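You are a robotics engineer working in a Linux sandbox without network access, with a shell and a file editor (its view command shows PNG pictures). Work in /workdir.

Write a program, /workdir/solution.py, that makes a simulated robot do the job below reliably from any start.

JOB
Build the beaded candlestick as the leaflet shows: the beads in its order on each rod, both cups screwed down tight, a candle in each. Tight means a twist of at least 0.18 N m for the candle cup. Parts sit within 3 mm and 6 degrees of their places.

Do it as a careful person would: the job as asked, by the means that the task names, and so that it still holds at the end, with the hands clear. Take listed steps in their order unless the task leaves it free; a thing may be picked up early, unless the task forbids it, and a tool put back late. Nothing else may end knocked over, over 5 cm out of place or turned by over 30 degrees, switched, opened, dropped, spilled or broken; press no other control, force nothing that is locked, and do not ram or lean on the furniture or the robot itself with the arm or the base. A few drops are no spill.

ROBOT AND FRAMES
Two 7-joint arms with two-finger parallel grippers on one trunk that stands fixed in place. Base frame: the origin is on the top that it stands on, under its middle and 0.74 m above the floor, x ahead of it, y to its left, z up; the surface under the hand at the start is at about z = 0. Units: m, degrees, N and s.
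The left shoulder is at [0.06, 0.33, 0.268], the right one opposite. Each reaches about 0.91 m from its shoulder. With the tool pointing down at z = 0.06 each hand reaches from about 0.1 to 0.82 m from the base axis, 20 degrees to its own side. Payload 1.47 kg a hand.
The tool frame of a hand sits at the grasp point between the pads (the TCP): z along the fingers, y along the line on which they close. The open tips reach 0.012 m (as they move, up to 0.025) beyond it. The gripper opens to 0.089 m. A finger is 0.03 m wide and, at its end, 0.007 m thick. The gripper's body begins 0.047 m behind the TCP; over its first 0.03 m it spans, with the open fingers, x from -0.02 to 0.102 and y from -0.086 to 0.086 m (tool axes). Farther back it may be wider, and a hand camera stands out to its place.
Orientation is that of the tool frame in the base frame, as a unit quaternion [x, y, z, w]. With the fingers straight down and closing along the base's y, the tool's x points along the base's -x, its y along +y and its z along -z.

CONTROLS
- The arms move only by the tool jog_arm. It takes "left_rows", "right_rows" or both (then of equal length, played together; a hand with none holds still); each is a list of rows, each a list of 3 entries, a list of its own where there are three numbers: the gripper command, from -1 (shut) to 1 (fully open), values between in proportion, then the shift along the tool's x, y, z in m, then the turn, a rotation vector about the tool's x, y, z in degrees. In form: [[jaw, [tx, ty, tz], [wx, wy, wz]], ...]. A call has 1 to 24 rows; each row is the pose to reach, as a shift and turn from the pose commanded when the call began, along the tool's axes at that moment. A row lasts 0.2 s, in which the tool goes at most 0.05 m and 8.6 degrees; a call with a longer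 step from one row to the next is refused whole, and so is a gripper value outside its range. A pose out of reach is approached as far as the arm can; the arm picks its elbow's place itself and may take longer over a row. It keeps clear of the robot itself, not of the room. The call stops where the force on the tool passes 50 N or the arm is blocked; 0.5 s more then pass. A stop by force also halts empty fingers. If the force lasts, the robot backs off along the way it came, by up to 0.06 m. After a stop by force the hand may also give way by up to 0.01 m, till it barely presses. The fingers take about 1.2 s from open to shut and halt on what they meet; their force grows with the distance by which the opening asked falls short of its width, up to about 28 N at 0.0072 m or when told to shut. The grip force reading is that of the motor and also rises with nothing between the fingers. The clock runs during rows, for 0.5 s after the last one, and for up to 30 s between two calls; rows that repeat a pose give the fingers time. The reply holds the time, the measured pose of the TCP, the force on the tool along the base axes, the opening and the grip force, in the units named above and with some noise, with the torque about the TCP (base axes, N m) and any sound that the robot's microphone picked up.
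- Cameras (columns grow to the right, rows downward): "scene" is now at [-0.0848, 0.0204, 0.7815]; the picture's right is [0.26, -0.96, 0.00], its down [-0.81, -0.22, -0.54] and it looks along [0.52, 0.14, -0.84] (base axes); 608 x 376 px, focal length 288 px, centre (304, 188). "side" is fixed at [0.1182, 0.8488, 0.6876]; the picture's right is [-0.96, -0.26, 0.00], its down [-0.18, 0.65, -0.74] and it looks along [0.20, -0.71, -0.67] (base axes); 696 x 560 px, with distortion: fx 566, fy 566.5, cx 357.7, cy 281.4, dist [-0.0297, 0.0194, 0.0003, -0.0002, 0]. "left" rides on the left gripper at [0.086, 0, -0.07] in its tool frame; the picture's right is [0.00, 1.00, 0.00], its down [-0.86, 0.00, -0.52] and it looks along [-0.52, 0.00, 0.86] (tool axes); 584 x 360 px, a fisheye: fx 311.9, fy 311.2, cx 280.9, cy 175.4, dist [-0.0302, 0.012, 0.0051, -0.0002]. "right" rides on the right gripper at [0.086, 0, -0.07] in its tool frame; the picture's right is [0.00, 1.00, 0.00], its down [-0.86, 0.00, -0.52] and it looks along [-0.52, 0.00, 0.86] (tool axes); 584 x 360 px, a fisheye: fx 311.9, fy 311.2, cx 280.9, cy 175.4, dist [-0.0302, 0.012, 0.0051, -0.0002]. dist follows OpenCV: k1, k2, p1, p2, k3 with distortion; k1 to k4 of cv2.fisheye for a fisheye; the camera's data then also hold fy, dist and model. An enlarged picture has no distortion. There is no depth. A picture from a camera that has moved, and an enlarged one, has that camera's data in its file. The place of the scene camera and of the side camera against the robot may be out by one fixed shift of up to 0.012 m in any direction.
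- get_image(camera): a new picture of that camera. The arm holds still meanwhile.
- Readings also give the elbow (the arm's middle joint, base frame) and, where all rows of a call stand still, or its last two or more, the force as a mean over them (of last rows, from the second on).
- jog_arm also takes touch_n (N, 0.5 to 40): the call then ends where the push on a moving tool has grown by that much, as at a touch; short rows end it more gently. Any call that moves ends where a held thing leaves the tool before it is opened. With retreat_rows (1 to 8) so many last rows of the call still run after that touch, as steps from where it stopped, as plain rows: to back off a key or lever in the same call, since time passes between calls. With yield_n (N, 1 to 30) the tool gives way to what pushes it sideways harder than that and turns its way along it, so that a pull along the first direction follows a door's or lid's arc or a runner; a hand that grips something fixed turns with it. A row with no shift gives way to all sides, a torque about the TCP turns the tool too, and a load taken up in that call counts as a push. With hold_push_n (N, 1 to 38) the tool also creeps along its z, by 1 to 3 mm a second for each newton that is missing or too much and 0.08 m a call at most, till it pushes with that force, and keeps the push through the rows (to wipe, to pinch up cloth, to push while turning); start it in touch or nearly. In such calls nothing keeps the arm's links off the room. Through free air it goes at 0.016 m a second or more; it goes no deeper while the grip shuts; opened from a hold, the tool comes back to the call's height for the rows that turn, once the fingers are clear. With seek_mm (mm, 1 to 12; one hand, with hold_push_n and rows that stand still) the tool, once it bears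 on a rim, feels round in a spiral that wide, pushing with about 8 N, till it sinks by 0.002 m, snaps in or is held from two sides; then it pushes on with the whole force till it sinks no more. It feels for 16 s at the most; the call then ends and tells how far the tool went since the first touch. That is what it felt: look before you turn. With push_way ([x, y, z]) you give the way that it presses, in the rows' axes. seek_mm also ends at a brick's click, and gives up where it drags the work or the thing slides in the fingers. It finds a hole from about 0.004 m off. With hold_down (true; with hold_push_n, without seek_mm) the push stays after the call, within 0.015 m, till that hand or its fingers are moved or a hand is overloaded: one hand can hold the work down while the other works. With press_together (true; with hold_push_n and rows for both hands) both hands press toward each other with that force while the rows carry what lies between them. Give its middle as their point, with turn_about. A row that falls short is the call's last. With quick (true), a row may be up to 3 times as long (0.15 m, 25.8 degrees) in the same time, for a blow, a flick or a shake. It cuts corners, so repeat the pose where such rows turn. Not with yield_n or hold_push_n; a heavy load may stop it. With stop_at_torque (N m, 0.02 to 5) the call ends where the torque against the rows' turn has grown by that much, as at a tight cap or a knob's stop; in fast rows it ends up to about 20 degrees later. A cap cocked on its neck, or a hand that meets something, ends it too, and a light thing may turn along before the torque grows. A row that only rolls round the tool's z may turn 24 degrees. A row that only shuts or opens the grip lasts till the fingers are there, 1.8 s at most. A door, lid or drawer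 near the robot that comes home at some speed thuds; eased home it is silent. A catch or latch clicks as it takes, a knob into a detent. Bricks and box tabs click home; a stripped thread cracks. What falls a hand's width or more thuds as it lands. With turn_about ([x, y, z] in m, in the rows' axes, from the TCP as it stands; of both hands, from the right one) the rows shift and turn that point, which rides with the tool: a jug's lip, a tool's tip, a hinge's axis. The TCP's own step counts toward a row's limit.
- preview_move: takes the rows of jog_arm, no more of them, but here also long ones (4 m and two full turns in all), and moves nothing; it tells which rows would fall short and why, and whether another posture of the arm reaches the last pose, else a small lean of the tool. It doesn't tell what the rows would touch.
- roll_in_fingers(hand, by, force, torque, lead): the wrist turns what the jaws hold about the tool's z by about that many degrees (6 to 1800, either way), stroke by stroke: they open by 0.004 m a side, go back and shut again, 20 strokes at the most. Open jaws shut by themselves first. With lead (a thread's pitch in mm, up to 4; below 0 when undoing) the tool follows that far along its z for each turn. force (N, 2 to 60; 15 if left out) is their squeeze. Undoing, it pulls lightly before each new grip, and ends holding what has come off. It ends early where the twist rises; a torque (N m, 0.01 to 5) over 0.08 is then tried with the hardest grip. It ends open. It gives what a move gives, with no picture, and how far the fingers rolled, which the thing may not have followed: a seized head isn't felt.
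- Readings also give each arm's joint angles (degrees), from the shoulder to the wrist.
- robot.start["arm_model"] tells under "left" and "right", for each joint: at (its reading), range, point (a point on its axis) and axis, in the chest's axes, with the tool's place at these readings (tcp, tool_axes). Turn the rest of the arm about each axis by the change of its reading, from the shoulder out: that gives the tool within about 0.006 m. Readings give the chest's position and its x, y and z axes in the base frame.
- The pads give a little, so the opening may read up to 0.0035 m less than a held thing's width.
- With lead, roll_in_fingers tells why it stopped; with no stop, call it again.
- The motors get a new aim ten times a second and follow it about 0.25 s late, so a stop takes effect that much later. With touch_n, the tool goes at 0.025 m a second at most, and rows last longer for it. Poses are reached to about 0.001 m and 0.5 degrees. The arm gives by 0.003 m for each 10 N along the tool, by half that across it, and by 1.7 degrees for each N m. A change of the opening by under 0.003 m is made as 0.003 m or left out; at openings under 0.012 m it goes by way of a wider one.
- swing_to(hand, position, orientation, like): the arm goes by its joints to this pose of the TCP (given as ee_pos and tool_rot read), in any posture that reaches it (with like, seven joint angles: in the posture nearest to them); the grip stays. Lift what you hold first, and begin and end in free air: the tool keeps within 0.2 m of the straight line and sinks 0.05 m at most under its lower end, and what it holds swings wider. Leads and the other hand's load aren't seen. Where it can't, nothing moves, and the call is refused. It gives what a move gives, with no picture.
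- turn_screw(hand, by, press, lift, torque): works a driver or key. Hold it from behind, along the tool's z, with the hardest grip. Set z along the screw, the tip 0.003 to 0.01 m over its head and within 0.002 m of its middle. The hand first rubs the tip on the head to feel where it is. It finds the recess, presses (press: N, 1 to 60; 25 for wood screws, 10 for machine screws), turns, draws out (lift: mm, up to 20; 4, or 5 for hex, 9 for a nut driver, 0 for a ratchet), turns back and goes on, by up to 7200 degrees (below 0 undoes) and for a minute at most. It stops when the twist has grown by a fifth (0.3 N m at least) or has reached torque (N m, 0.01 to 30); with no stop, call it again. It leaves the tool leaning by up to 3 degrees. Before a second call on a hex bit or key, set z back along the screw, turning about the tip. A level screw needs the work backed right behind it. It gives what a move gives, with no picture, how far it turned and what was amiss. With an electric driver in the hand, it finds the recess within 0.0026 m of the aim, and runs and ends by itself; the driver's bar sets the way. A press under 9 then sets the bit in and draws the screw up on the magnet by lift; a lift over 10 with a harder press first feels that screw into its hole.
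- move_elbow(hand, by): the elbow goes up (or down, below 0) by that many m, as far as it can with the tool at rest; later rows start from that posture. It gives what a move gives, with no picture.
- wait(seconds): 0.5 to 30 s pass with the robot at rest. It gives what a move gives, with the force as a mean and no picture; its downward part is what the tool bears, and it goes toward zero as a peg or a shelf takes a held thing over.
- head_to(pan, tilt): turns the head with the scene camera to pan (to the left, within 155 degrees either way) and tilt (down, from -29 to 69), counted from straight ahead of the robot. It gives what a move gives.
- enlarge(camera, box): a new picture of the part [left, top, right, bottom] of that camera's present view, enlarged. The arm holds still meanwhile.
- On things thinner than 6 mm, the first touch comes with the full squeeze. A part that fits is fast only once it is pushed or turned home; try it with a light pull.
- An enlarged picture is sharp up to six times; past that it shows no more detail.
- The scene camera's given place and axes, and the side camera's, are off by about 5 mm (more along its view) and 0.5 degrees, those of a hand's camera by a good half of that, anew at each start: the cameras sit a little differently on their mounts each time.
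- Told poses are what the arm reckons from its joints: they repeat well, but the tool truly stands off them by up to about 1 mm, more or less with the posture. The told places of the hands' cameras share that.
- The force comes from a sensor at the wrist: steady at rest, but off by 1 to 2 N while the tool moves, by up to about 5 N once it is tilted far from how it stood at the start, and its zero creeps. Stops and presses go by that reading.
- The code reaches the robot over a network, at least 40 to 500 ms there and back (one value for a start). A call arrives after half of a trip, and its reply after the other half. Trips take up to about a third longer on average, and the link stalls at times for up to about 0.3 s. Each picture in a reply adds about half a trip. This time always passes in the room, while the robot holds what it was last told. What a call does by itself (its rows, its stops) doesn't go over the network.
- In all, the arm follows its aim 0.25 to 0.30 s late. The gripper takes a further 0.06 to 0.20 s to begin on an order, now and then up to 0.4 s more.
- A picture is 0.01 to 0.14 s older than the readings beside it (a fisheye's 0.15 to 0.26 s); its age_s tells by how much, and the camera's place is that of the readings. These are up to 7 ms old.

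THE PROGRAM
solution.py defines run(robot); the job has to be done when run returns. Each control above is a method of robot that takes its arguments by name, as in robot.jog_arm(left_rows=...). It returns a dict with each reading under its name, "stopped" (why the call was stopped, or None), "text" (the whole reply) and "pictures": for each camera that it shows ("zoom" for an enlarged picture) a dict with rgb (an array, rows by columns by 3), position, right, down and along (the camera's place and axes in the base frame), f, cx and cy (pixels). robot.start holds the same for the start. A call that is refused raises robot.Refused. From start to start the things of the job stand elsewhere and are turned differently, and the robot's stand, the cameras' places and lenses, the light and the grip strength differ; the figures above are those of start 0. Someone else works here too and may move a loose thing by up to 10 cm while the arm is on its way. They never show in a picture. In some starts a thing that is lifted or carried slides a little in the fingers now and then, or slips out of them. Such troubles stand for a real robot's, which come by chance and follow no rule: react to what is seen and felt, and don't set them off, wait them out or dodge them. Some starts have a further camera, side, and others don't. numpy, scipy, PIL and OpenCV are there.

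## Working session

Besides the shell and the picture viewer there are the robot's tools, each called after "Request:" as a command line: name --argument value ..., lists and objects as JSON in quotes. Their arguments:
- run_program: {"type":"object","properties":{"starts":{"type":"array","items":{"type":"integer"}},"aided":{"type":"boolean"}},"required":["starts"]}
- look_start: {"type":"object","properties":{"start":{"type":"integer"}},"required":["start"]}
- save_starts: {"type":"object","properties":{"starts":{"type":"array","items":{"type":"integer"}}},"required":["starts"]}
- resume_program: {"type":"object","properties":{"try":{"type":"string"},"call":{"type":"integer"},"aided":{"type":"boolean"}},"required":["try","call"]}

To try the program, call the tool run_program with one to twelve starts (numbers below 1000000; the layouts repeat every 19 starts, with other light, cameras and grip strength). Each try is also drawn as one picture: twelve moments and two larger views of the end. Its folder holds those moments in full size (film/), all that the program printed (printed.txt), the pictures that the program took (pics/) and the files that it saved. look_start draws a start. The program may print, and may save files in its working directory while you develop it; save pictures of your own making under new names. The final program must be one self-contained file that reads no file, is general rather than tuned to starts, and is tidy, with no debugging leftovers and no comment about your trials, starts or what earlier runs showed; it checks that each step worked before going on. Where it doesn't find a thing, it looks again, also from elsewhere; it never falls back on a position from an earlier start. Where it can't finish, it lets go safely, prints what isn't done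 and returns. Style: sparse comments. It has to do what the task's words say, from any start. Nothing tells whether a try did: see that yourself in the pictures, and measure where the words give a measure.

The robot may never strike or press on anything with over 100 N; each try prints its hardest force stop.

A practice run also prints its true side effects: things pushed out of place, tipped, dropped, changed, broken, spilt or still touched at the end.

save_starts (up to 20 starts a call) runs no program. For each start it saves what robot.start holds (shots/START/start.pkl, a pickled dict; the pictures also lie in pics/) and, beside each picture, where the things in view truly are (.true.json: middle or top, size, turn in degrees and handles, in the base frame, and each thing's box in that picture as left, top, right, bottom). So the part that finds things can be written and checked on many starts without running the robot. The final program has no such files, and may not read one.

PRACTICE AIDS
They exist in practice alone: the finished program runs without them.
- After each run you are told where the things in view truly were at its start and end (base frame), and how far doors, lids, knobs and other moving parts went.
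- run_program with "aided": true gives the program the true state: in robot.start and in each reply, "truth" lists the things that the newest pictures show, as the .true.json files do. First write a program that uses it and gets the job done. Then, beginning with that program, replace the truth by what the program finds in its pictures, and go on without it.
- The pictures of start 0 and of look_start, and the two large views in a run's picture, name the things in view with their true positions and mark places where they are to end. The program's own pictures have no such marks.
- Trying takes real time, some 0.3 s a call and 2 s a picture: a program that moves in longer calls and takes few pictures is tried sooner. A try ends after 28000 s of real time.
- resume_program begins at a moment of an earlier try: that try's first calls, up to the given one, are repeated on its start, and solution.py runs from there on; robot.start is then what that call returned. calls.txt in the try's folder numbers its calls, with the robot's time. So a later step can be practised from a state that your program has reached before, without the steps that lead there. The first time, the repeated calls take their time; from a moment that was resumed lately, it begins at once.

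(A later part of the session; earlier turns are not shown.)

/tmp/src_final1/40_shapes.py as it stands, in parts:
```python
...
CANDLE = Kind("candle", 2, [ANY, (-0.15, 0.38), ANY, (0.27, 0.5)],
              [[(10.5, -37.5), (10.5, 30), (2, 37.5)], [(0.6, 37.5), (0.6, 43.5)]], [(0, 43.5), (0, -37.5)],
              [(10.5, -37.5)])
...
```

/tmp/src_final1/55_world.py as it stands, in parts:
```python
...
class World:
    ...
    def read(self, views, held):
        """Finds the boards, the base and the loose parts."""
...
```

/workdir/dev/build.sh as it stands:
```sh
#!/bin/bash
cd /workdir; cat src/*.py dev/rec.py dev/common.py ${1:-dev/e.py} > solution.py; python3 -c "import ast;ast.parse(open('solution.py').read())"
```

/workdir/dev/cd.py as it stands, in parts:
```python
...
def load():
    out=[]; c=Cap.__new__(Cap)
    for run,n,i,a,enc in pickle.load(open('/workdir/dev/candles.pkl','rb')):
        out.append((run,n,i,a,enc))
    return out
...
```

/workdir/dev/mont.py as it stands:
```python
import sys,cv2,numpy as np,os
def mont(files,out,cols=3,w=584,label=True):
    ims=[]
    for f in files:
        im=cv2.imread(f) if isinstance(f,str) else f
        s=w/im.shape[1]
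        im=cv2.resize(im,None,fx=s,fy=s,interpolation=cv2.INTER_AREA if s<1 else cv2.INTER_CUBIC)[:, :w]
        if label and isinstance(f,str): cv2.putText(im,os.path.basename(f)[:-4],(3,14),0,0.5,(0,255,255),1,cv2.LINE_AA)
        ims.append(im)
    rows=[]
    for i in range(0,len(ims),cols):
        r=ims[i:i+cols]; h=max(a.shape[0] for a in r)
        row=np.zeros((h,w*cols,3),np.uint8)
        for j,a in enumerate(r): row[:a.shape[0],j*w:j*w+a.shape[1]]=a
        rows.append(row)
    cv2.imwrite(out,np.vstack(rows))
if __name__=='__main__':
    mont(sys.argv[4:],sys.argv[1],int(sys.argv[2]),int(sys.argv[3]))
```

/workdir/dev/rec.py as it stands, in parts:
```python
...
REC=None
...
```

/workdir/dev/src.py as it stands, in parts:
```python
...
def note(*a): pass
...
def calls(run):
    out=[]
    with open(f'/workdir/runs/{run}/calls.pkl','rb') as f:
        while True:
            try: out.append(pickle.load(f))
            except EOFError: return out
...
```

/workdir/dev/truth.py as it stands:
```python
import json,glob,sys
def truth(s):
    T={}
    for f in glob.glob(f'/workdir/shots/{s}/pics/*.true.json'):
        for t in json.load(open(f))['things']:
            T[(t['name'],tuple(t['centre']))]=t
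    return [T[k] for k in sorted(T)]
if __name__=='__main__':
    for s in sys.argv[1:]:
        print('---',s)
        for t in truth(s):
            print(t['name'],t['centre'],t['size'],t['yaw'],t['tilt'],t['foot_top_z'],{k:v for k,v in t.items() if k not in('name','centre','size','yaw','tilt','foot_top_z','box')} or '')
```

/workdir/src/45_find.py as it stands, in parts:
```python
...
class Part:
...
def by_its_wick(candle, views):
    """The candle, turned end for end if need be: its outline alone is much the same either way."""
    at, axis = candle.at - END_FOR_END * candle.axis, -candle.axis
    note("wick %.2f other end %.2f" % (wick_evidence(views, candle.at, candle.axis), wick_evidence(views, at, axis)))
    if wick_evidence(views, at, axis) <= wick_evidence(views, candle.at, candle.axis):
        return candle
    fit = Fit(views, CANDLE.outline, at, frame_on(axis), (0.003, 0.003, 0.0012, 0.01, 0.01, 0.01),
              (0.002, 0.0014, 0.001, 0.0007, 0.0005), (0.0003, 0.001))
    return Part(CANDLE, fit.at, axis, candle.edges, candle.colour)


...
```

View /workdir/view/m.png

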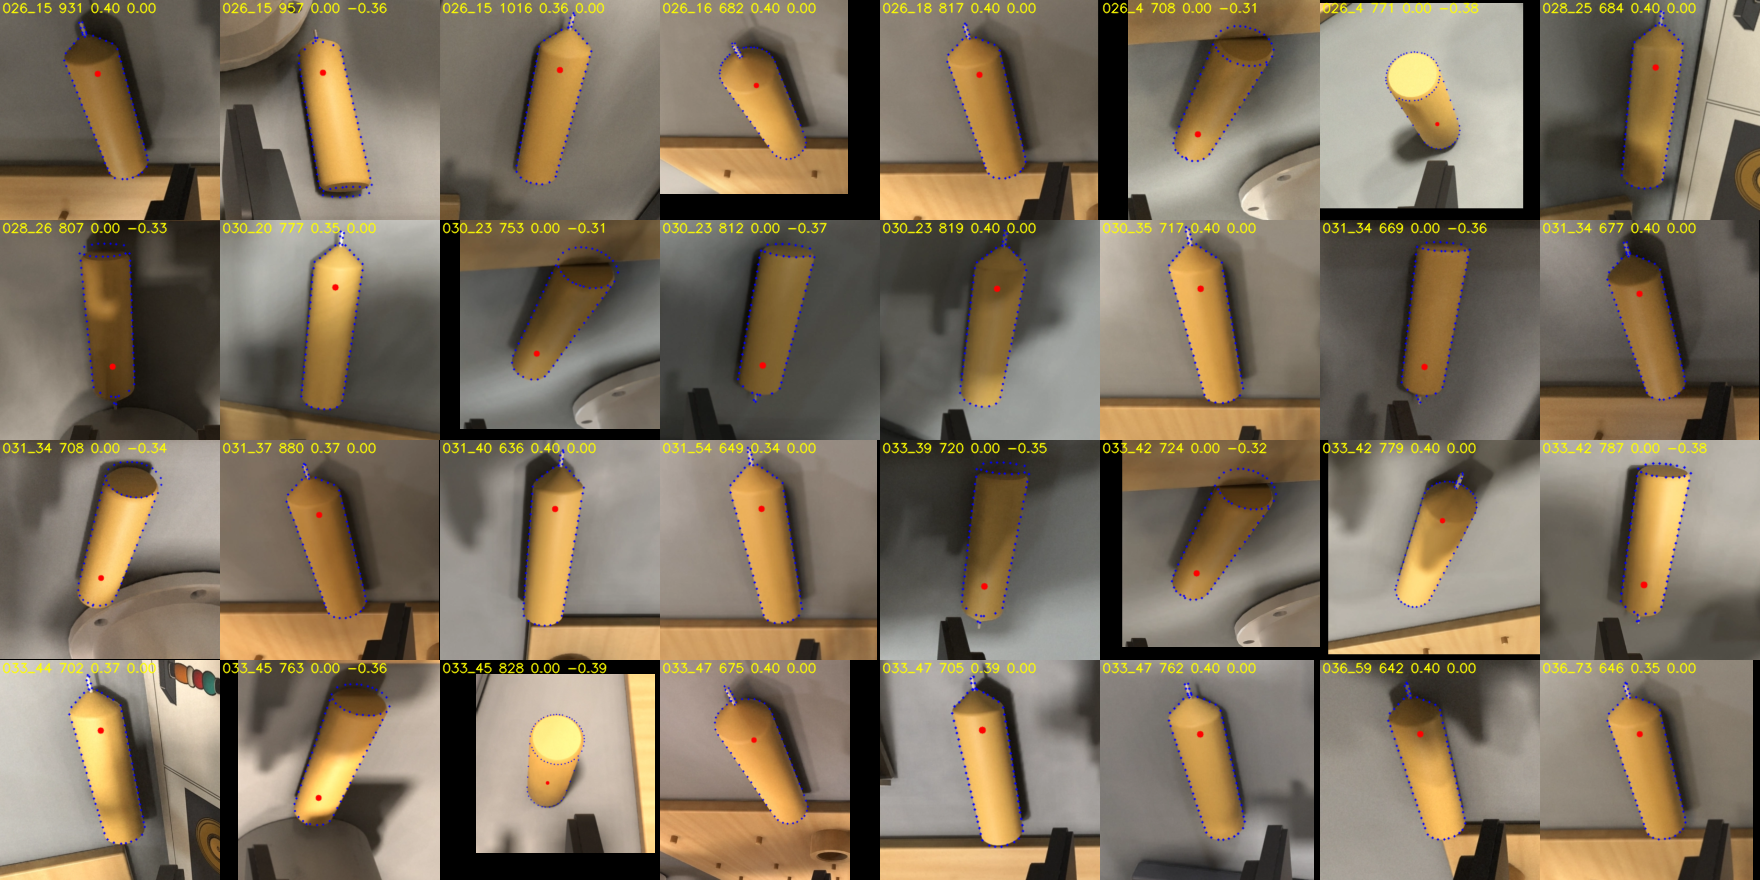

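```bash
cd /workdir; cat > dev/e_wick.py <<'E'

_biw=by_its_wick; SAB=[0]
def by_its_wick(candle,views):
    r=_biw(candle,views)
    odd=int(abs(REC.start['left_ee_pos'][0])*1e4)%2
    if odd and SAB[0]<1 and abs(r.axis[2])<0.5:
        SAB[0]+=1; note('SABOTAGE'); return Part(CANDLE,r.at-0.0035*r.axis,-r.axis,r.edges,r.colour) if r is candle and 0 else candle
    return r
E
python3 - <<'E'
import re
s=open('/workdir/dev/e_wick.py').read()
s=s.replace("if odd and SAB[0]<1 and abs(r.axis[2])<0.5:","if odd and SAB[0]<2 and r is not candle:").replace("return Part(CANDLE,r.at-0.0035*r.axis,-r.axis,r.edges,r.colour) if r is candle and 0 else candle","return candle")
open('/workdir/dev/e_wick.py','w').write(s)
E
dev/build.sh dev/e_wick.py; cd dev; python3 - <<'E'
from src import *
for run in '026_start4 028_start26 031_start34 033_start39 033_start42 033_start45 030_start20 030_start23 026_start15'.split():
    with open(f'/workdir/runs/{run}/calls.pkl','rb') as f: r=pickle.load(f)[2]
    print(run,int(abs(r['left_ee_pos'][0])*1e4)%2)
E
```

```text
026_start4 1
028_start26 1
031_start34 1
033_start39 0
033_start42 1
033_start45 1
030_start20 1
030_start23 0
026_start15 1
```

Request:
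run_program --starts '[102,4,26,34,39,42,45,20,15]' --aided true

```text
start 102: the program ran to its end; ended at 3171 s after 1190 calls; force stops 0; side effects: none; picture: runs/038_start102/film.png
truly, at the start (base frame, m): candlestick base middle [0.237, 0.167, 0.086], turned 165.0 degrees; spacer bead middle [0.192, 0.421, 0.015], turned -176.0 degrees; round bead middle [0.185, 0.0, 0.021], turned -90.0 degrees; disc bead middle [0.354, 0.497, 0.006], turned -160.0 degrees; barrel bead middle [0.172, -0.088, 0.023], turned 101.0 degrees; disc bead middle [0.282, 0.452, 0.015], turned -80.0 degrees; round bead middle [0.36, -0.093, 0.014], turned 174.0 degrees; small bead middle [0.314, 0.339, 0.019], turned -52.0 degrees; spacer bead middle [0.291, 0.025, 0.015], turned 160.0 degrees; drip dish middle [0.187, 0.518, 0.014], turned -90.0 degrees; beeswax candle middle [0.287, 0.397, 0.047], turned 152.0 degrees; spacer bead middle [0.32, 0.59, 0.006], turned -87.0 degrees; barrel bead middle [0.228, 0.007, 0.023], turned -106.0 degrees; disc bead middle [0.139, 0.455, 0.012], turned 90.0 degrees; small bead middle [0.168, 0.301, 0.019], turned 174.0 degrees; round bead middle [0.249, 0.301, 0.021], turned -49.0 degrees
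truly, at the end (base frame, m): candlestick base middle [0.235, 0.173, 0.086], turned 165.0 degrees; spacer bead middle [0.284, 0.16, 0.154], turned 159.0 degrees; round bead middle [0.187, 0.186, 0.1], turned -14.0 degrees; disc bead middle [0.187, 0.185, 0.063], turned 2.0 degrees; barrel bead middle [0.187, 0.186, 0.043], turned 177.0 degrees; disc bead middle [0.284, 0.16, 0.099], turned -160.0 degrees; round bead middle [0.284, 0.16, 0.117], turned -106.0 degrees; small bead middle [0.187, 0.186, 0.078], turned -8.0 degrees; spacer bead middle [0.187, 0.186, 0.023], turned -157.0 degrees; drip dish middle [0.186, 0.186, 0.129], turned 116.0 degrees; beeswax candle middle [0.187, 0.185, 0.18], turned 127.0 degrees; spacer bead middle [0.187, 0.186, 0.118], turned -151.0 degrees; barrel bead middle [0.283, 0.16, 0.079], turned -79.0 degrees; disc bead middle [0.284, 0.16, 0.059], turned 13.0 degrees; small bead middle [0.283, 0.16, 0.138], turned -138.0 degrees; round bead middle [0.283, 0.16, 0.041], turned -25.0 degrees
The tall rod is done; its cup stood a twist of 0.32 N m.
The short rod is done; its cup stood a twist of 0.22 N m.
calls 1190 t 3170.6 real 2994

start 4: the program ran to its end; ended at 2317 s after 765 calls; force stops 0; side effects: none; picture: runs/038_start4/film.png
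truly, at the start (base frame, m): candlestick base middle [0.217, 0.111, 0.086], turned 62.0 degrees; spacer bead middle [0.288, 0.352, 0.015], turned 168.0 degrees; round bead middle [0.25, -0.106, 0.021], turned -68.0 degrees; disc bead middle [0.191, 0.253, 0.01], turned 124.0 degrees; barrel bead middle [0.232, -0.159, 0.023], turned -94.0 degrees; disc bead middle [0.194, 0.327, 0.012], turned -115.0 degrees; round bead middle [0.363, -0.143, 0.021], turned 8.0 degrees; small bead middle [0.322, 0.472, 0.019], turned -40.0 degrees; spacer bead middle [0.368, -0.197, 0.015], turned -66.0 degrees; drip dish middle [0.208, 0.475, 0.014], turned 147.0 degrees; beeswax candle middle [0.162, 0.443, 0.01], turned -94.0 degrees; spacer bead middle [0.358, 0.264, 0.015], turned -111.0 degrees; barrel bead middle [0.254, -0.059, 0.023], turned 178.0 degrees; disc bead middle [0.341, 0.332, 0.015], turned -82.0 degrees; small bead middle [0.235, 0.28, 0.019], turned -90.0 degrees; round bead middle [0.29, 0.191, 0.013], turned 177.0 degrees
truly, at the end (base frame, m): candlestick base middle [0.217, 0.113, 0.086], turned 61.0 degrees; spacer bead middle [0.241, 0.157, 0.023], turned 85.0 degrees; round bead middle [0.241, 0.157, 0.1], turned -49.0 degrees; disc bead middle [0.192, 0.07, 0.059], turned 130.0 degrees; barrel bead middle [0.192, 0.069, 0.079], turned 1.0 degrees; disc bead middle [0.192, 0.07, 0.099], turned -172.0 degrees; round bead middle [0.192, 0.069, 0.041], turned 30.0 degrees; small bead middle [0.192, 0.069, 0.138], turned -154.0 degrees; spacer bead middle [0.192, 0.069, 0.154], turned -15.0 degrees; drip dish middle [0.192, 0.069, 0.165], turned 85.0 degrees; beeswax candle middle [0.192, 0.069, 0.216], turned -16.0 degrees; spacer bead middle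 [0.193, 0.069, 0.023], turned -142.0 degrees; barrel bead middle [0.242, 0.156, 0.043], turned -141.0 degrees; disc bead middle [0.242, 0.156, 0.063], turned -99.0 degrees; small bead middle [0.241, 0.157, 0.078], turned -146.0 degrees; round bead middle [0.193, 0.069, 0.117], turned 27.0 degrees
The tall rod is done; its cup stood a twist of 0.30 N m.
The short rod is done; its cup stood a twist of 0.33 N m.
calls 765 t 2317.1 real 2334

start 26: the program ran to its end; ended at 2459 s after 899 calls; force stops 0; side effects: none; picture: runs/038_start26/film.png
truly, at the start (base frame, m): candlestick base middle [0.237, 0.167, 0.086], turned 165.0 degrees; spacer bead middle [0.192, 0.421, 0.015], turned -176.0 degrees; round bead middle [0.185, 0.0, 0.021], turned -90.0 degrees; disc bead middle [0.354, 0.497, 0.006], turned -160.0 degrees; barrel bead middle [0.172, -0.088, 0.023], turned 101.0 degrees; disc bead middle [0.282, 0.452, 0.015], turned -80.0 degrees; round bead middle [0.36, -0.093, 0.014], turned 174.0 degrees; small bead middle [0.314, 0.339, 0.019], turned -52.0 degrees; spacer bead middle [0.291, 0.025, 0.015], turned 160.0 degrees; drip dish middle [0.187, 0.518, 0.014], turned -90.0 degrees; beeswax candle middle [0.287, 0.397, 0.047], turned 152.0 degrees; spacer bead middle [0.32, 0.59, 0.006], turned -87.0 degrees; barrel bead middle [0.228, 0.007, 0.023], turned -106.0 degrees; disc bead middle [0.139, 0.455, 0.012], turned 90.0 degrees; small bead middle [0.168, 0.301, 0.019], turned 174.0 degrees; round bead middle [0.249, 0.301, 0.021], turned -49.0 degrees
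truly, at the end (base frame, m): candlestick base middle [0.238, 0.166, 0.086], turned 164.0 degrees; spacer bead middle [0.286, 0.152, 0.154], turned 145.0 degrees; round bead middle [0.19, 0.179, 0.1], turned -71.0 degrees; disc bead middle [0.19, 0.179, 0.063], turned 0.0 degrees; barrel bead middle [0.19, 0.179, 0.043], turned 63.0 degrees; disc bead middle [0.286, 0.152, 0.099], turned -135.0 degrees; round bead middle [0.286, 0.152, 0.117], turned -106.0 degrees; small bead middle [0.19, 0.179, 0.078], turned -146.0 degrees; spacer bead middle [0.19, 0.18, 0.118], turned -167.0 degrees; drip dish middle [0.19, 0.179, 0.129], turned -169.0 degrees; beeswax candle middle [0.19, 0.179, 0.18], turned 128.0 degrees; spacer bead middle [0.286, 0.153, 0.023], turned -140.0 degrees; barrel bead middle [0.286, 0.152, 0.079], turned -78.0 degrees; disc bead middle [0.286, 0.153, 0.059], turned -128.0 degrees; small bead middle [0.286, 0.152, 0.138], turned -141.0 degrees; round bead middle [0.286, 0.153, 0.041], turned -56.0 degrees
The tall rod is done; its cup stood a twist of 0.31 N m.
The short rod is done; its cup stood a twist of 0.38 N m.
calls 899 t 2459.4 real 2470

start 34: the program ran to its end; ended at 2473 s after 924 calls; force stops 0; side effects: none; picture: runs/038_start34/film.png
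truly, at the start (base frame, m): candlestick base middle [0.291, 0.17, 0.086], turned -9.0 degrees; spacer bead middle [0.36, 0.604, 0.006], turned 76.0 degrees; round bead middle [0.262, 0.01, 0.021], turned -133.0 degrees; disc bead middle [0.355, 0.444, 0.015], turned -90.0 degrees; barrel bead middle [0.268, -0.035, 0.023], turned 165.0 degrees; disc bead middle [0.234, 0.406, 0.015], turned 18.0 degrees; round bead middle [0.109, 0.001, 0.012], turned -64.0 degrees; small bead middle [0.282, 0.386, 0.019], turned -166.0 degrees; spacer bead middle [0.365, 0.017, 0.015], turned -57.0 degrees; drip dish middle [0.216, 0.54, 0.014], turned -65.0 degrees; beeswax candle middle [0.146, 0.386, 0.01], turned 90.0 degrees; spacer bead middle [0.389, 0.305, 0.015], turned 95.0 degrees; barrel bead middle [0.288, -0.093, 0.023], turned -52.0 degrees; disc bead middle [0.374, 0.379, 0.015], turned 4.0 degrees; small bead middle [0.21, 0.262, 0.01], turned -134.0 degrees; round bead middle [0.324, 0.34, 0.021], turned -117.0 degrees
truly, at the end (base frame, m): candlestick base middle [0.295, 0.179, 0.086], turned -12.0 degrees; spacer bead middle [0.344, 0.17, 0.023], turned -1.0 degrees; round bead middle [0.344, 0.17, 0.1], turned 19.0 degrees; disc bead middle [0.246, 0.19, 0.059], turned -171.0 degrees; barrel bead middle [0.344, 0.169, 0.043], turned 163.0 degrees; disc bead middle [0.246, 0.19, 0.099], turned 0.0 degrees; round bead middle [0.246, 0.19, 0.041], turned -23.0 degrees; small bead middle [0.344, 0.169, 0.078], turned 109.0 degrees; spacer bead middle [0.246, 0.19, 0.154], turned -69.0 degrees; drip dish middle [0.344, 0.17, 0.129], turned -139.0 degrees; beeswax candle middle [0.246, 0.19, 0.216], turned -56.0 degrees; spacer bead middle [0.246, 0.189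, 0.023], turned -25.0 degrees; barrel bead middle [0.246, 0.19, 0.079], turned -109.0 degrees; disc bead middle [0.344, 0.169, 0.063], turned -42.0 degrees; small bead middle [0.246, 0.19, 0.138], turned -105.0 degrees; round bead middle [0.246, 0.19, 0.117], turned -137.0 degrees
The tall rod is done; its cup stood a twist of 0.34 N m.
The short rod is done; its cup stood a twist of 0.30 N m.
calls 924 t 2472.9 real 2703

start 39: the program ran to its end; ended at 2032 s after 772 calls; force stops 0; side effects: none; picture: runs/038_start39/film.png
truly, at the start (base frame, m): candlestick base middle [0.222, 0.148, 0.086], turned 121.0 degrees; spacer bead middle [0.313, 0.569, 0.009], turned 31.0 degrees; round bead middle [0.205, 0.004, 0.021], turned 123.0 degrees; disc bead middle [0.387, 0.464, 0.015], turned 115.0 degrees; barrel bead middle [0.18, -0.099, 0.011], turned -100.0 degrees; disc bead middle [0.283, 0.424, 0.015], turned 57.0 degrees; round bead middle [0.441, -0.087, 0.012], turned 167.0 degrees; small bead middle [0.357, 0.614, 0.011], turned -172.0 degrees; spacer bead middle [0.336, -0.022, 0.015], turned 140.0 degrees; drip dish middle [0.237, 0.566, 0.011], turned -74.0 degrees; beeswax candle middle [0.205, 0.437, 0.047], turned 4.0 degrees; spacer bead middle [0.344, 0.454, 0.015], turned -114.0 degrees; barrel bead middle [0.295, -0.057, 0.023], turned -90.0 degrees; disc bead middle [0.193, 0.312, 0.011], turned 157.0 degrees; small bead middle [0.334, 0.241, 0.01], turned -79.0 degrees; round bead middle [0.271, 0.282, 0.012], turned 87.0 degrees
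truly, at the end (base frame, m): candlestick base middle [0.223, 0.158, 0.086], turned 119.0 degrees; spacer bead middle [0.246, 0.113, 0.154], turned -12.0 degrees; round bead middle [0.198, 0.201, 0.1], turned 173.0 degrees; disc bead middle [0.199, 0.201, 0.063], turned 32.0 degrees; barrel bead middle [0.246, 0.113, 0.079], turned -59.0 degrees; disc bead middle [0.246, 0.114, 0.059], turned 18.0 degrees; round bead middle [0.246, 0.114, 0.041], turned -162.0 degrees; small bead middle [0.247, 0.113, 0.138], turned 159.0 degrees; spacer bead middle [0.246, 0.114, 0.023], turned 144.0 degrees; drip dish middle [0.198, 0.201, 0.129], turned -120.0 degrees; beeswax candle middle [0.198, 0.202, 0.18], turned 31.0 degrees; spacer bead middle [0.198, 0.201, 0.118], turned -134.0 degrees; barrel bead middle [0.198, 0.202, 0.043], turned -90.0 degrees; disc bead middle [0.246, 0.113, 0.099], turned 52.0 degrees; small bead middle [0.199, 0.202, 0.078], turned -55.0 degrees; round bead middle [0.247, 0.113, 0.117], turned 52.0 degrees
The tall rod is done; its cup stood a twist of 0.28 N m.
The short rod is done; its cup stood a twist of 0.32 N m.
calls 772 t 2032.1 real 2406

start 42: the program ran to its end; ended at 2219 s after 809 calls; force stops 0; side effects: none; picture: runs/038_start42/film.png
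truly, at the start (base frame, m): candlestick base middle [0.217, 0.111, 0.086], turned 62.0 degrees; spacer bead middle [0.288, 0.352, 0.015], turned 168.0 degrees; round bead middle [0.25, -0.106, 0.021], turned -68.0 degrees; disc bead middle [0.191, 0.253, 0.01], turned 124.0 degrees; barrel bead middle [0.232, -0.159, 0.023], turned -94.0 degrees; disc bead middle [0.194, 0.327, 0.012], turned -115.0 degrees; round bead middle [0.363, -0.143, 0.021], turned 8.0 degrees; small bead middle [0.322, 0.472, 0.019], turned -40.0 degrees; spacer bead middle [0.368, -0.197, 0.015], turned -66.0 degrees; drip dish middle [0.208, 0.475, 0.014], turned 147.0 degrees; beeswax candle middle [0.162, 0.443, 0.01], turned -94.0 degrees; spacer bead middle [0.358, 0.264, 0.015], turned -111.0 degrees; barrel bead middle [0.254, -0.059, 0.023], turned 178.0 degrees; disc bead middle [0.341, 0.332, 0.015], turned -82.0 degrees; small bead middle [0.235, 0.28, 0.019], turned -90.0 degrees; round bead middle [0.29, 0.191, 0.013], turned 177.0 degrees
truly, at the end (base frame, m): candlestick base middle [0.22, 0.113, 0.086], turned 61.0 degrees; spacer bead middle [0.197, 0.069, 0.023], turned -69.0 degrees; round bead middle [0.244, 0.156, 0.1], turned -25.0 degrees; disc bead middle [0.197, 0.068, 0.059], turned 130.0 degrees; barrel bead middle [0.197, 0.069, 0.079], turned -1.0 degrees; disc bead middle [0.197, 0.068, 0.099], turned -169.0 degrees; round bead middle [0.197, 0.068, 0.041], turned 31.0 degrees; small bead middle [0.197, 0.069, 0.138], turned -137.0 degrees; spacer bead middle [0.196, 0.069, 0.154], turned -14.0 degrees; drip dish middle [0.196, 0.069, 0.165], turned 69.0 degrees; beeswax candle middle [0.197, 0.069, 0.216], turned -15.0 degrees; spacer bead middle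 [0.244, 0.156, 0.023], turned -123.0 degrees; barrel bead middle [0.244, 0.156, 0.043], turned -146.0 degrees; disc bead middle [0.244, 0.156, 0.063], turned -98.0 degrees; small bead middle [0.244, 0.156, 0.078], turned -146.0 degrees; round bead middle [0.196, 0.069, 0.117], turned -13.0 degrees
The tall rod is done; its cup stood a twist of 0.30 N m.
The short rod is done; its cup stood a twist of 0.30 N m.
calls 809 t 2219.2 real 2323

start 45: the program ran to its end; ended at 2448 s after 930 calls; force stops 0; side effects: none; picture: runs/038_start45/film.png
truly, at the start (base frame, m): candlestick base middle [0.237, 0.167, 0.086], turned 165.0 degrees; spacer bead middle [0.192, 0.421, 0.015], turned -176.0 degrees; round bead middle [0.185, 0.0, 0.021], turned -90.0 degrees; disc bead middle [0.354, 0.497, 0.006], turned -160.0 degrees; barrel bead middle [0.172, -0.088, 0.023], turned 102.0 degrees; disc bead middle [0.282, 0.452, 0.015], turned -80.0 degrees; round bead middle [0.36, -0.093, 0.014], turned 174.0 degrees; small bead middle [0.314, 0.339, 0.019], turned -52.0 degrees; spacer bead middle [0.291, 0.025, 0.015], turned 160.0 degrees; drip dish middle [0.187, 0.518, 0.014], turned -90.0 degrees; beeswax candle middle [0.287, 0.397, 0.047], turned 152.0 degrees; spacer bead middle [0.32, 0.59, 0.006], turned -87.0 degrees; barrel bead middle [0.228, 0.007, 0.023], turned -106.0 degrees; disc bead middle [0.139, 0.455, 0.012], turned 90.0 degrees; small bead middle [0.168, 0.301, 0.019], turned 174.0 degrees; round bead middle [0.249, 0.301, 0.021], turned -49.0 degrees
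truly, at the end (base frame, m): candlestick base middle [0.236, 0.167, 0.086], turned 164.0 degrees; spacer bead middle [0.284, 0.154, 0.023], turned -167.0 degrees; round bead middle [0.285, 0.154, 0.041], turned -107.0 degrees; disc bead middle [0.284, 0.154, 0.099], turned 121.0 degrees; barrel bead middle [0.284, 0.154, 0.079], turned 157.0 degrees; disc bead middle [0.188, 0.18, 0.063], turned -100.0 degrees; round bead middle [0.285, 0.154, 0.117], turned -119.0 degrees; small bead middle [0.188, 0.18, 0.078], turned -145.0 degrees; spacer bead middle [0.187, 0.181, 0.118], turned 161.0 degrees; drip dish middle [0.187, 0.181, 0.129], turned 176.0 degrees; beeswax candle middle [0.187, 0.181, 0.18], turned 128.0 degrees; spacer bead middle [0.284, 0.153, 0.154], turned -143.0 degrees; barrel bead middle [0.188, 0.181, 0.043], turned -52.0 degrees; disc bead middle [0.284, 0.154, 0.059], turned -149.0 degrees; small bead middle [0.284, 0.154, 0.138], turned -111.0 degrees; round bead middle [0.187, 0.181, 0.1], turned -93.0 degrees
The tall rod is done; its cup stood a twist of 0.32 N m.
The short rod is done; its cup stood a twist of 0.32 N m.
calls 930 t 2447.5 real 2534

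start 20: the program ran to its end; ended at 2350 s after 760 calls; force stops 0; side effects: none; picture: runs/038_start20/film.png
truly, at the start (base frame, m): candlestick base middle [0.222, 0.148, 0.086], turned 121.0 degrees; spacer bead middle [0.313, 0.569, 0.009], turned 31.0 degrees; round bead middle [0.205, 0.004, 0.021], turned 123.0 degrees; disc bead middle [0.387, 0.464, 0.015], turned 115.0 degrees; barrel bead middle [0.18, -0.099, 0.011], turned -100.0 degrees; disc bead middle [0.283, 0.424, 0.015], turned 57.0 degrees; round bead middle [0.441, -0.087, 0.012], turned 167.0 degrees; small bead middle [0.357, 0.614, 0.011], turned -172.0 degrees; spacer bead middle [0.336, -0.022, 0.015], turned 140.0 degrees; drip dish middle [0.237, 0.566, 0.011], turned -74.0 degrees; beeswax candle middle [0.205, 0.437, 0.047], turned 4.0 degrees; spacer bead middle [0.344, 0.454, 0.015], turned -114.0 degrees; barrel bead middle [0.295, -0.057, 0.023], turned -90.0 degrees; disc bead middle [0.193, 0.312, 0.011], turned 157.0 degrees; small bead middle [0.334, 0.241, 0.01], turned -79.0 degrees; round bead middle [0.271, 0.282, 0.012], turned 87.0 degrees
truly, at the end (base frame, m): candlestick base middle [0.224, 0.154, 0.086], turned 119.0 degrees; spacer bead middle [0.248, 0.11, 0.023], turned 13.0 degrees; round bead middle [0.2, 0.197, 0.1], turned 77.0 degrees; disc bead middle [0.199, 0.198, 0.063], turned 31.0 degrees; barrel bead middle [0.249, 0.11, 0.079], turned 176.0 degrees; disc bead middle [0.249, 0.111, 0.059], turned -6.0 degrees; round bead middle [0.249, 0.11, 0.041], turned -123.0 degrees; small bead middle [0.249, 0.11, 0.138], turned 143.0 degrees; spacer bead middle [0.2, 0.197, 0.023], turned 162.0 degrees; drip dish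 middle [0.248, 0.11, 0.165], turned -110.0 degrees; beeswax candle middle [0.199, 0.197, 0.18], turned 34.0 degrees; spacer bead middle [0.249, 0.11, 0.154], turned 167.0 degrees; barrel bead middle [0.2, 0.197, 0.043], turned -113.0 degrees; disc bead middle [0.249, 0.11, 0.099], turned 52.0 degrees; small bead middle [0.2, 0.197, 0.078], turned -55.0 degrees; round bead middle [0.248, 0.11, 0.117], turned 41.0 degrees
The tall rod is done; its cup stood a twist of 0.30 N m.
The short rod is done; its cup stood a twist of 0.28 N m.
calls 760 t 2350.0 real 2345

start 15: the program ran to its end; ended at 2628 s after 1064 calls; force stops 0; side effects: none; picture: runs/038_start15/film.png
truly, at the start (base frame, m): candlestick base middle [0.291, 0.17, 0.086], turned -9.0 degrees; spacer bead middle [0.36, 0.604, 0.006], turned 76.0 degrees; round bead middle [0.262, 0.01, 0.021], turned -132.0 degrees; disc bead middle [0.355, 0.444, 0.015], turned -90.0 degrees; barrel bead middle [0.268, -0.035, 0.023], turned 165.0 degrees; disc bead middle [0.234, 0.406, 0.015], turned 18.0 degrees; round bead middle [0.109, 0.001, 0.012], turned -64.0 degrees; small bead middle [0.282, 0.386, 0.019], turned -166.0 degrees; spacer bead middle [0.365, 0.017, 0.015], turned -57.0 degrees; drip dish middle [0.216, 0.54, 0.014], turned -65.0 degrees; beeswax candle middle [0.146, 0.386, 0.01], turned 90.0 degrees; spacer bead middle [0.389, 0.305, 0.015], turned 95.0 degrees; barrel bead middle [0.288, -0.093, 0.023], turned -52.0 degrees; disc bead middle [0.374, 0.379, 0.015], turned 4.0 degrees; small bead middle [0.21, 0.262, 0.01], turned -134.0 degrees; round bead middle [0.324, 0.34, 0.021], turned -117.0 degrees
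truly, at the end (base frame, m): candlestick base middle [0.291, 0.172, 0.086], turned -12.0 degrees; spacer bead middle [0.339, 0.161, 0.023], turned -12.0 degrees; round bead middle [0.339, 0.161, 0.1], turned 40.0 degrees; disc bead middle [0.242, 0.183, 0.059], turned -169.0 degrees; barrel bead middle [0.242, 0.183, 0.079], turned 127.0 degrees; disc bead middle [0.242, 0.182, 0.099], turned 3.0 degrees; round bead middle [0.242, 0.182, 0.041], turned -22.0 degrees; small bead middle [0.339, 0.162, 0.078], turned 131.0 degrees; spacer bead middle [0.241, 0.182, 0.154], turned -33.0 degrees; drip dish middle [0.34, 0.161, 0.129], turned -141.0 degrees; beeswax candle middle [0.241, 0.182, 0.216], turned -88.0 degrees; spacer bead middle [0.242, 0.183, 0.023], turned 48.0 degrees; barrel bead middle [0.339, 0.161, 0.043], turned -89.0 degrees; disc bead middle [0.339, 0.161, 0.063], turned -42.0 degrees; small bead middle [0.241, 0.182, 0.138], turned -73.0 degrees; round bead middle [0.242, 0.182, 0.117], turned -135.0 degrees
The tall rod is done; its cup stood a twist of 0.30 N m.
The short rod is done; its cup stood a twist of 0.32 N m.
calls 1064 t 2628.2 real 2628
```

```bash
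cd /workdir; ls; ls dev; ls -d 03[6-9]* runs/03[6-9]* 2>/dev/null | head -50; cat dev/ends.py; cat dev/lg.sh
```

```text
dev
pics
runs
shots
solution.py
src
start0
view
boards.pkl
build.sh
candles.pkl
cap.py
cd.py
common.py
e.py
e_cup2.py
e_roll.py
e_self.py
e_self2.py
e_self3.py
e_stack.py
e_surv2.py
e_survey.py
e_tight.py
e_wick.py
ed.py
ends.py
final.py
fing.py
geo.py
lastpics.py
lg.sh
mont.py
offs.pkl
offs015.pkl
offs17.pkl
rec.py
sheet.py
show.py
src.py
sv.py
t.py
t10.py
t11.py
t12.py
t13.py
t14.py
t15.py
t16.py
t17.py
t18.py
t19.py
t2.py
t20.py
t21.py
t22.py
t23.py
t24.py
t25.py
t26.py
t27.py
t3.py
t30.py
t31.py
t32.py
t33.py
t34.py
t35.py
t36.py
t37.py
t38.py
t39.py
t4.py
t40.py
t41.py
t42.py
t43.py
t44.py
t45.py
t46.py
t47.py
t48.py
t49.py
t5.py
t50.py
t51.py
t52.py
t53.py
t54.py
t55.py
t56.py
t57.py
t58.py
t59.py
t6.py
t60.py
t61.py
t62.py
t63.py
t64.py
t65.py
t66.py
t67.py
t68.py
t69.py
t7.py
t70.py
t71.py
t72.py
t73.py
t74.py
t75.py
t76.py
t8.py
t9.py
tr.py
truth.py
wj.py
world0.pkl
world1.pkl
world2.pkl
world3.pkl
world4.pkl
world5.pkl
world6.pkl
world7.pkl
world8.pkl
world9.pkl
worlds.pkl
xlib.py
runs/036_start49
runs/036_start50
runs/036_start52
runs/036_start55
runs/036_start59
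runs/036_start62
runs/036_start67
runs/036_start70
runs/036_start73
runs/037_start100
runs/037_start101
runs/037_start102
runs/037_start103
runs/037_start104
runs/037_start105
runs/037_start106
runs/037_start107
runs/037_start108
runs/038_start102
runs/038_start15
runs/038_start20
runs/038_start26
runs/038_start34
runs/038_start39
runs/038_start4
runs/038_start42
runs/038_start45
import sys,glob,cv2; sys.path.insert(0,'/workdir/dev')
from mont import mont
ims=[]
for run in sys.argv[1:]:
    last=sorted(glob.glob(f'/workdir/runs/{run}/film/11_*.png'))[0]
    im=cv2.imread(last); h,w=im.shape[:2]
    im=im[int(.2*h):int(.8*h),int(.32*w):int(.68*w)]
    pics=sorted(glob.glob(f'/workdir/runs/{run}/pics/*_zoom.png'),key=lambda f:int(f.split('/')[-1].split('_')[0]))
    a=cv2.resize(im,(400,400),interpolation=cv2.INTER_CUBIC); cv2.putText(a,run,(3,14),0,0.5,(0,255,255),1,cv2.LINE_AA)
    ims+=[a,cv2.resize(cv2.imread(pics[-1]),(400,400))]
mont(ims,'/workdir/view/m.png',6,300)
#!/usr/bin/env python3
import sys,re
run=sys.argv[1]; a=int(sys.argv[2]) if len(sys.argv)>2 else 0; b=int(sys.argv[3]) if len(sys.argv)>3 else 99999; pat=sys.argv[4] if len(sys.argv)>4 else ''
def short(m):
    x=float(m.group(0)); return ('%.1f'%x if abs(x)>=1.5 else '%.3f'%x).rstrip('0').rstrip('.').replace('0.','.',1) if abs(x)<1 else '%.1f'%x
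for l in open(f'/workdir/runs/{run}/log.txt'):
    m=re.match(r'\[(\d+) ',l)
    if m and not a<=int(m.group(1))<=b or not re.search(pat,l): continue
    l=re.sub(r'-?\d+\.\d{3,}',short,l.rstrip()).replace(' bead',''); l=re.sub(' +',' ',l).replace('[ ','[').replace(' ]',']')
    print(re.sub(r'^\[(\d+) \d+s\]',r'\1',l)[:220])
```

```bash
cd /workdir; export OMP_NUM_THREADS=1 OPENBLAS_NUM_THREADS=1; python3 dev/ends.py 038_start{102,4,26,34,39,42,45,20,15}; for r in 102 4 26 34 39 42 45 20 15; do echo == $r; dev/lg.sh 038_start$r 0 9999 "TROUBLE|SABOT|TEXT"; done
```

```text
== 102
77 TEXT heard: thud
198 TROUBLE the fingers missed the disc
567 TROUBLE no clear line for the hand
613 TROUBLE a cup was moved to get at it
664 TROUBLE no clear way for the arm
758 SABOTAGE
777 TROUBLE a candle was moved to get at it
824 SABOTAGE
833 TROUBLE the candle is held wick down
834 TROUBLE the candle can't go on as it is held
907 TROUBLE a candle was moved to get at it
947 TROUBLE no clear way for the arm
963 TROUBLE a candle was moved to get at it
1003 TROUBLE no clear way for the arm
1018 TROUBLE a candle was moved to get at it
1059 TROUBLE no clear way for the arm
1119 TROUBLE a candle was moved to get at it
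== 4
113 TROUBLE the fingers missed the round
368 TROUBLE the round lies otherwise than it seemed
695 TROUBLE a candle was moved to get at it
== 26
173 TROUBLE the fingers didn't get round the disc
343 TROUBLE the round lies otherwise than it seemed
561 TROUBLE no clear line for the hand
604 TROUBLE a cup was moved to get at it
747 SABOTAGE
761 TROUBLE a candle was moved to get at it
808 SABOTAGE
817 TROUBLE the candle is held wick down
818 TROUBLE the candle can't go on as it is held
== 34
402 TROUBLE the fingers missed the small
502 TROUBLE the spacer isn't where it was
760 SABOTAGE
775 TROUBLE a candle was moved to get at it
823 SABOTAGE
832 TROUBLE the candle is held wick down
833 TROUBLE the candle can't go on as it is held
890 TROUBLE the candle lies otherwise than it seemed
== 39
76 TEXT heard: thud
214 TROUBLE the barrel lies otherwise than it seemed
419 TROUBLE the small can't be lowered as it is held
426 TROUBLE the small can't be lowered as it is held
474 TROUBLE the spacer lies otherwise than it seemed
606 TROUBLE a cup was moved to get at it
== 42
80 TROUBLE the spacer stuck near the mouth
140 TROUBLE the fingers missed the round
420 TROUBLE the round can't be lowered as it is held
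741 TROUBLE a candle was moved to get at it
== 45
163 TROUBLE the disc lies otherwise than it seemed
341 TROUBLE a round was moved to get at it
594 TROUBLE no clear line for the hand
637 TROUBLE a cup was moved to get at it
776 SABOTAGE
791 TROUBLE a candle was moved to get at it
837 SABOTAGE
846 TROUBLE the candle is held wick down
847 TROUBLE the candle can't go on as it is held
== 20
385 TROUBLE the spacer doesn't show well in the fingers
596 TROUBLE a cup was moved to get at it
== 15
221 TROUBLE the fingers missed the barrel
436 TROUBLE a small was moved to get at it
626 TEXT stopped in row 2 (left hand): the held thing left the tool; the commanded pose is now the measured one
627 TROUBLE the dish slipped out of the fingers
706 TEXT stopped in row 3 (right hand): the held thing left the tool; the commanded pose is now the measured one
707 TROUBLE the cup slipped out of the fingers
815 SABOTAGE
834 TROUBLE the candle is held wick down
835 TROUBLE the candle can't go on as it is held
895 SABOTAGE
910 TROUBLE the candle is held wick down
952 TROUBLE the candle can't go on as it is held
```

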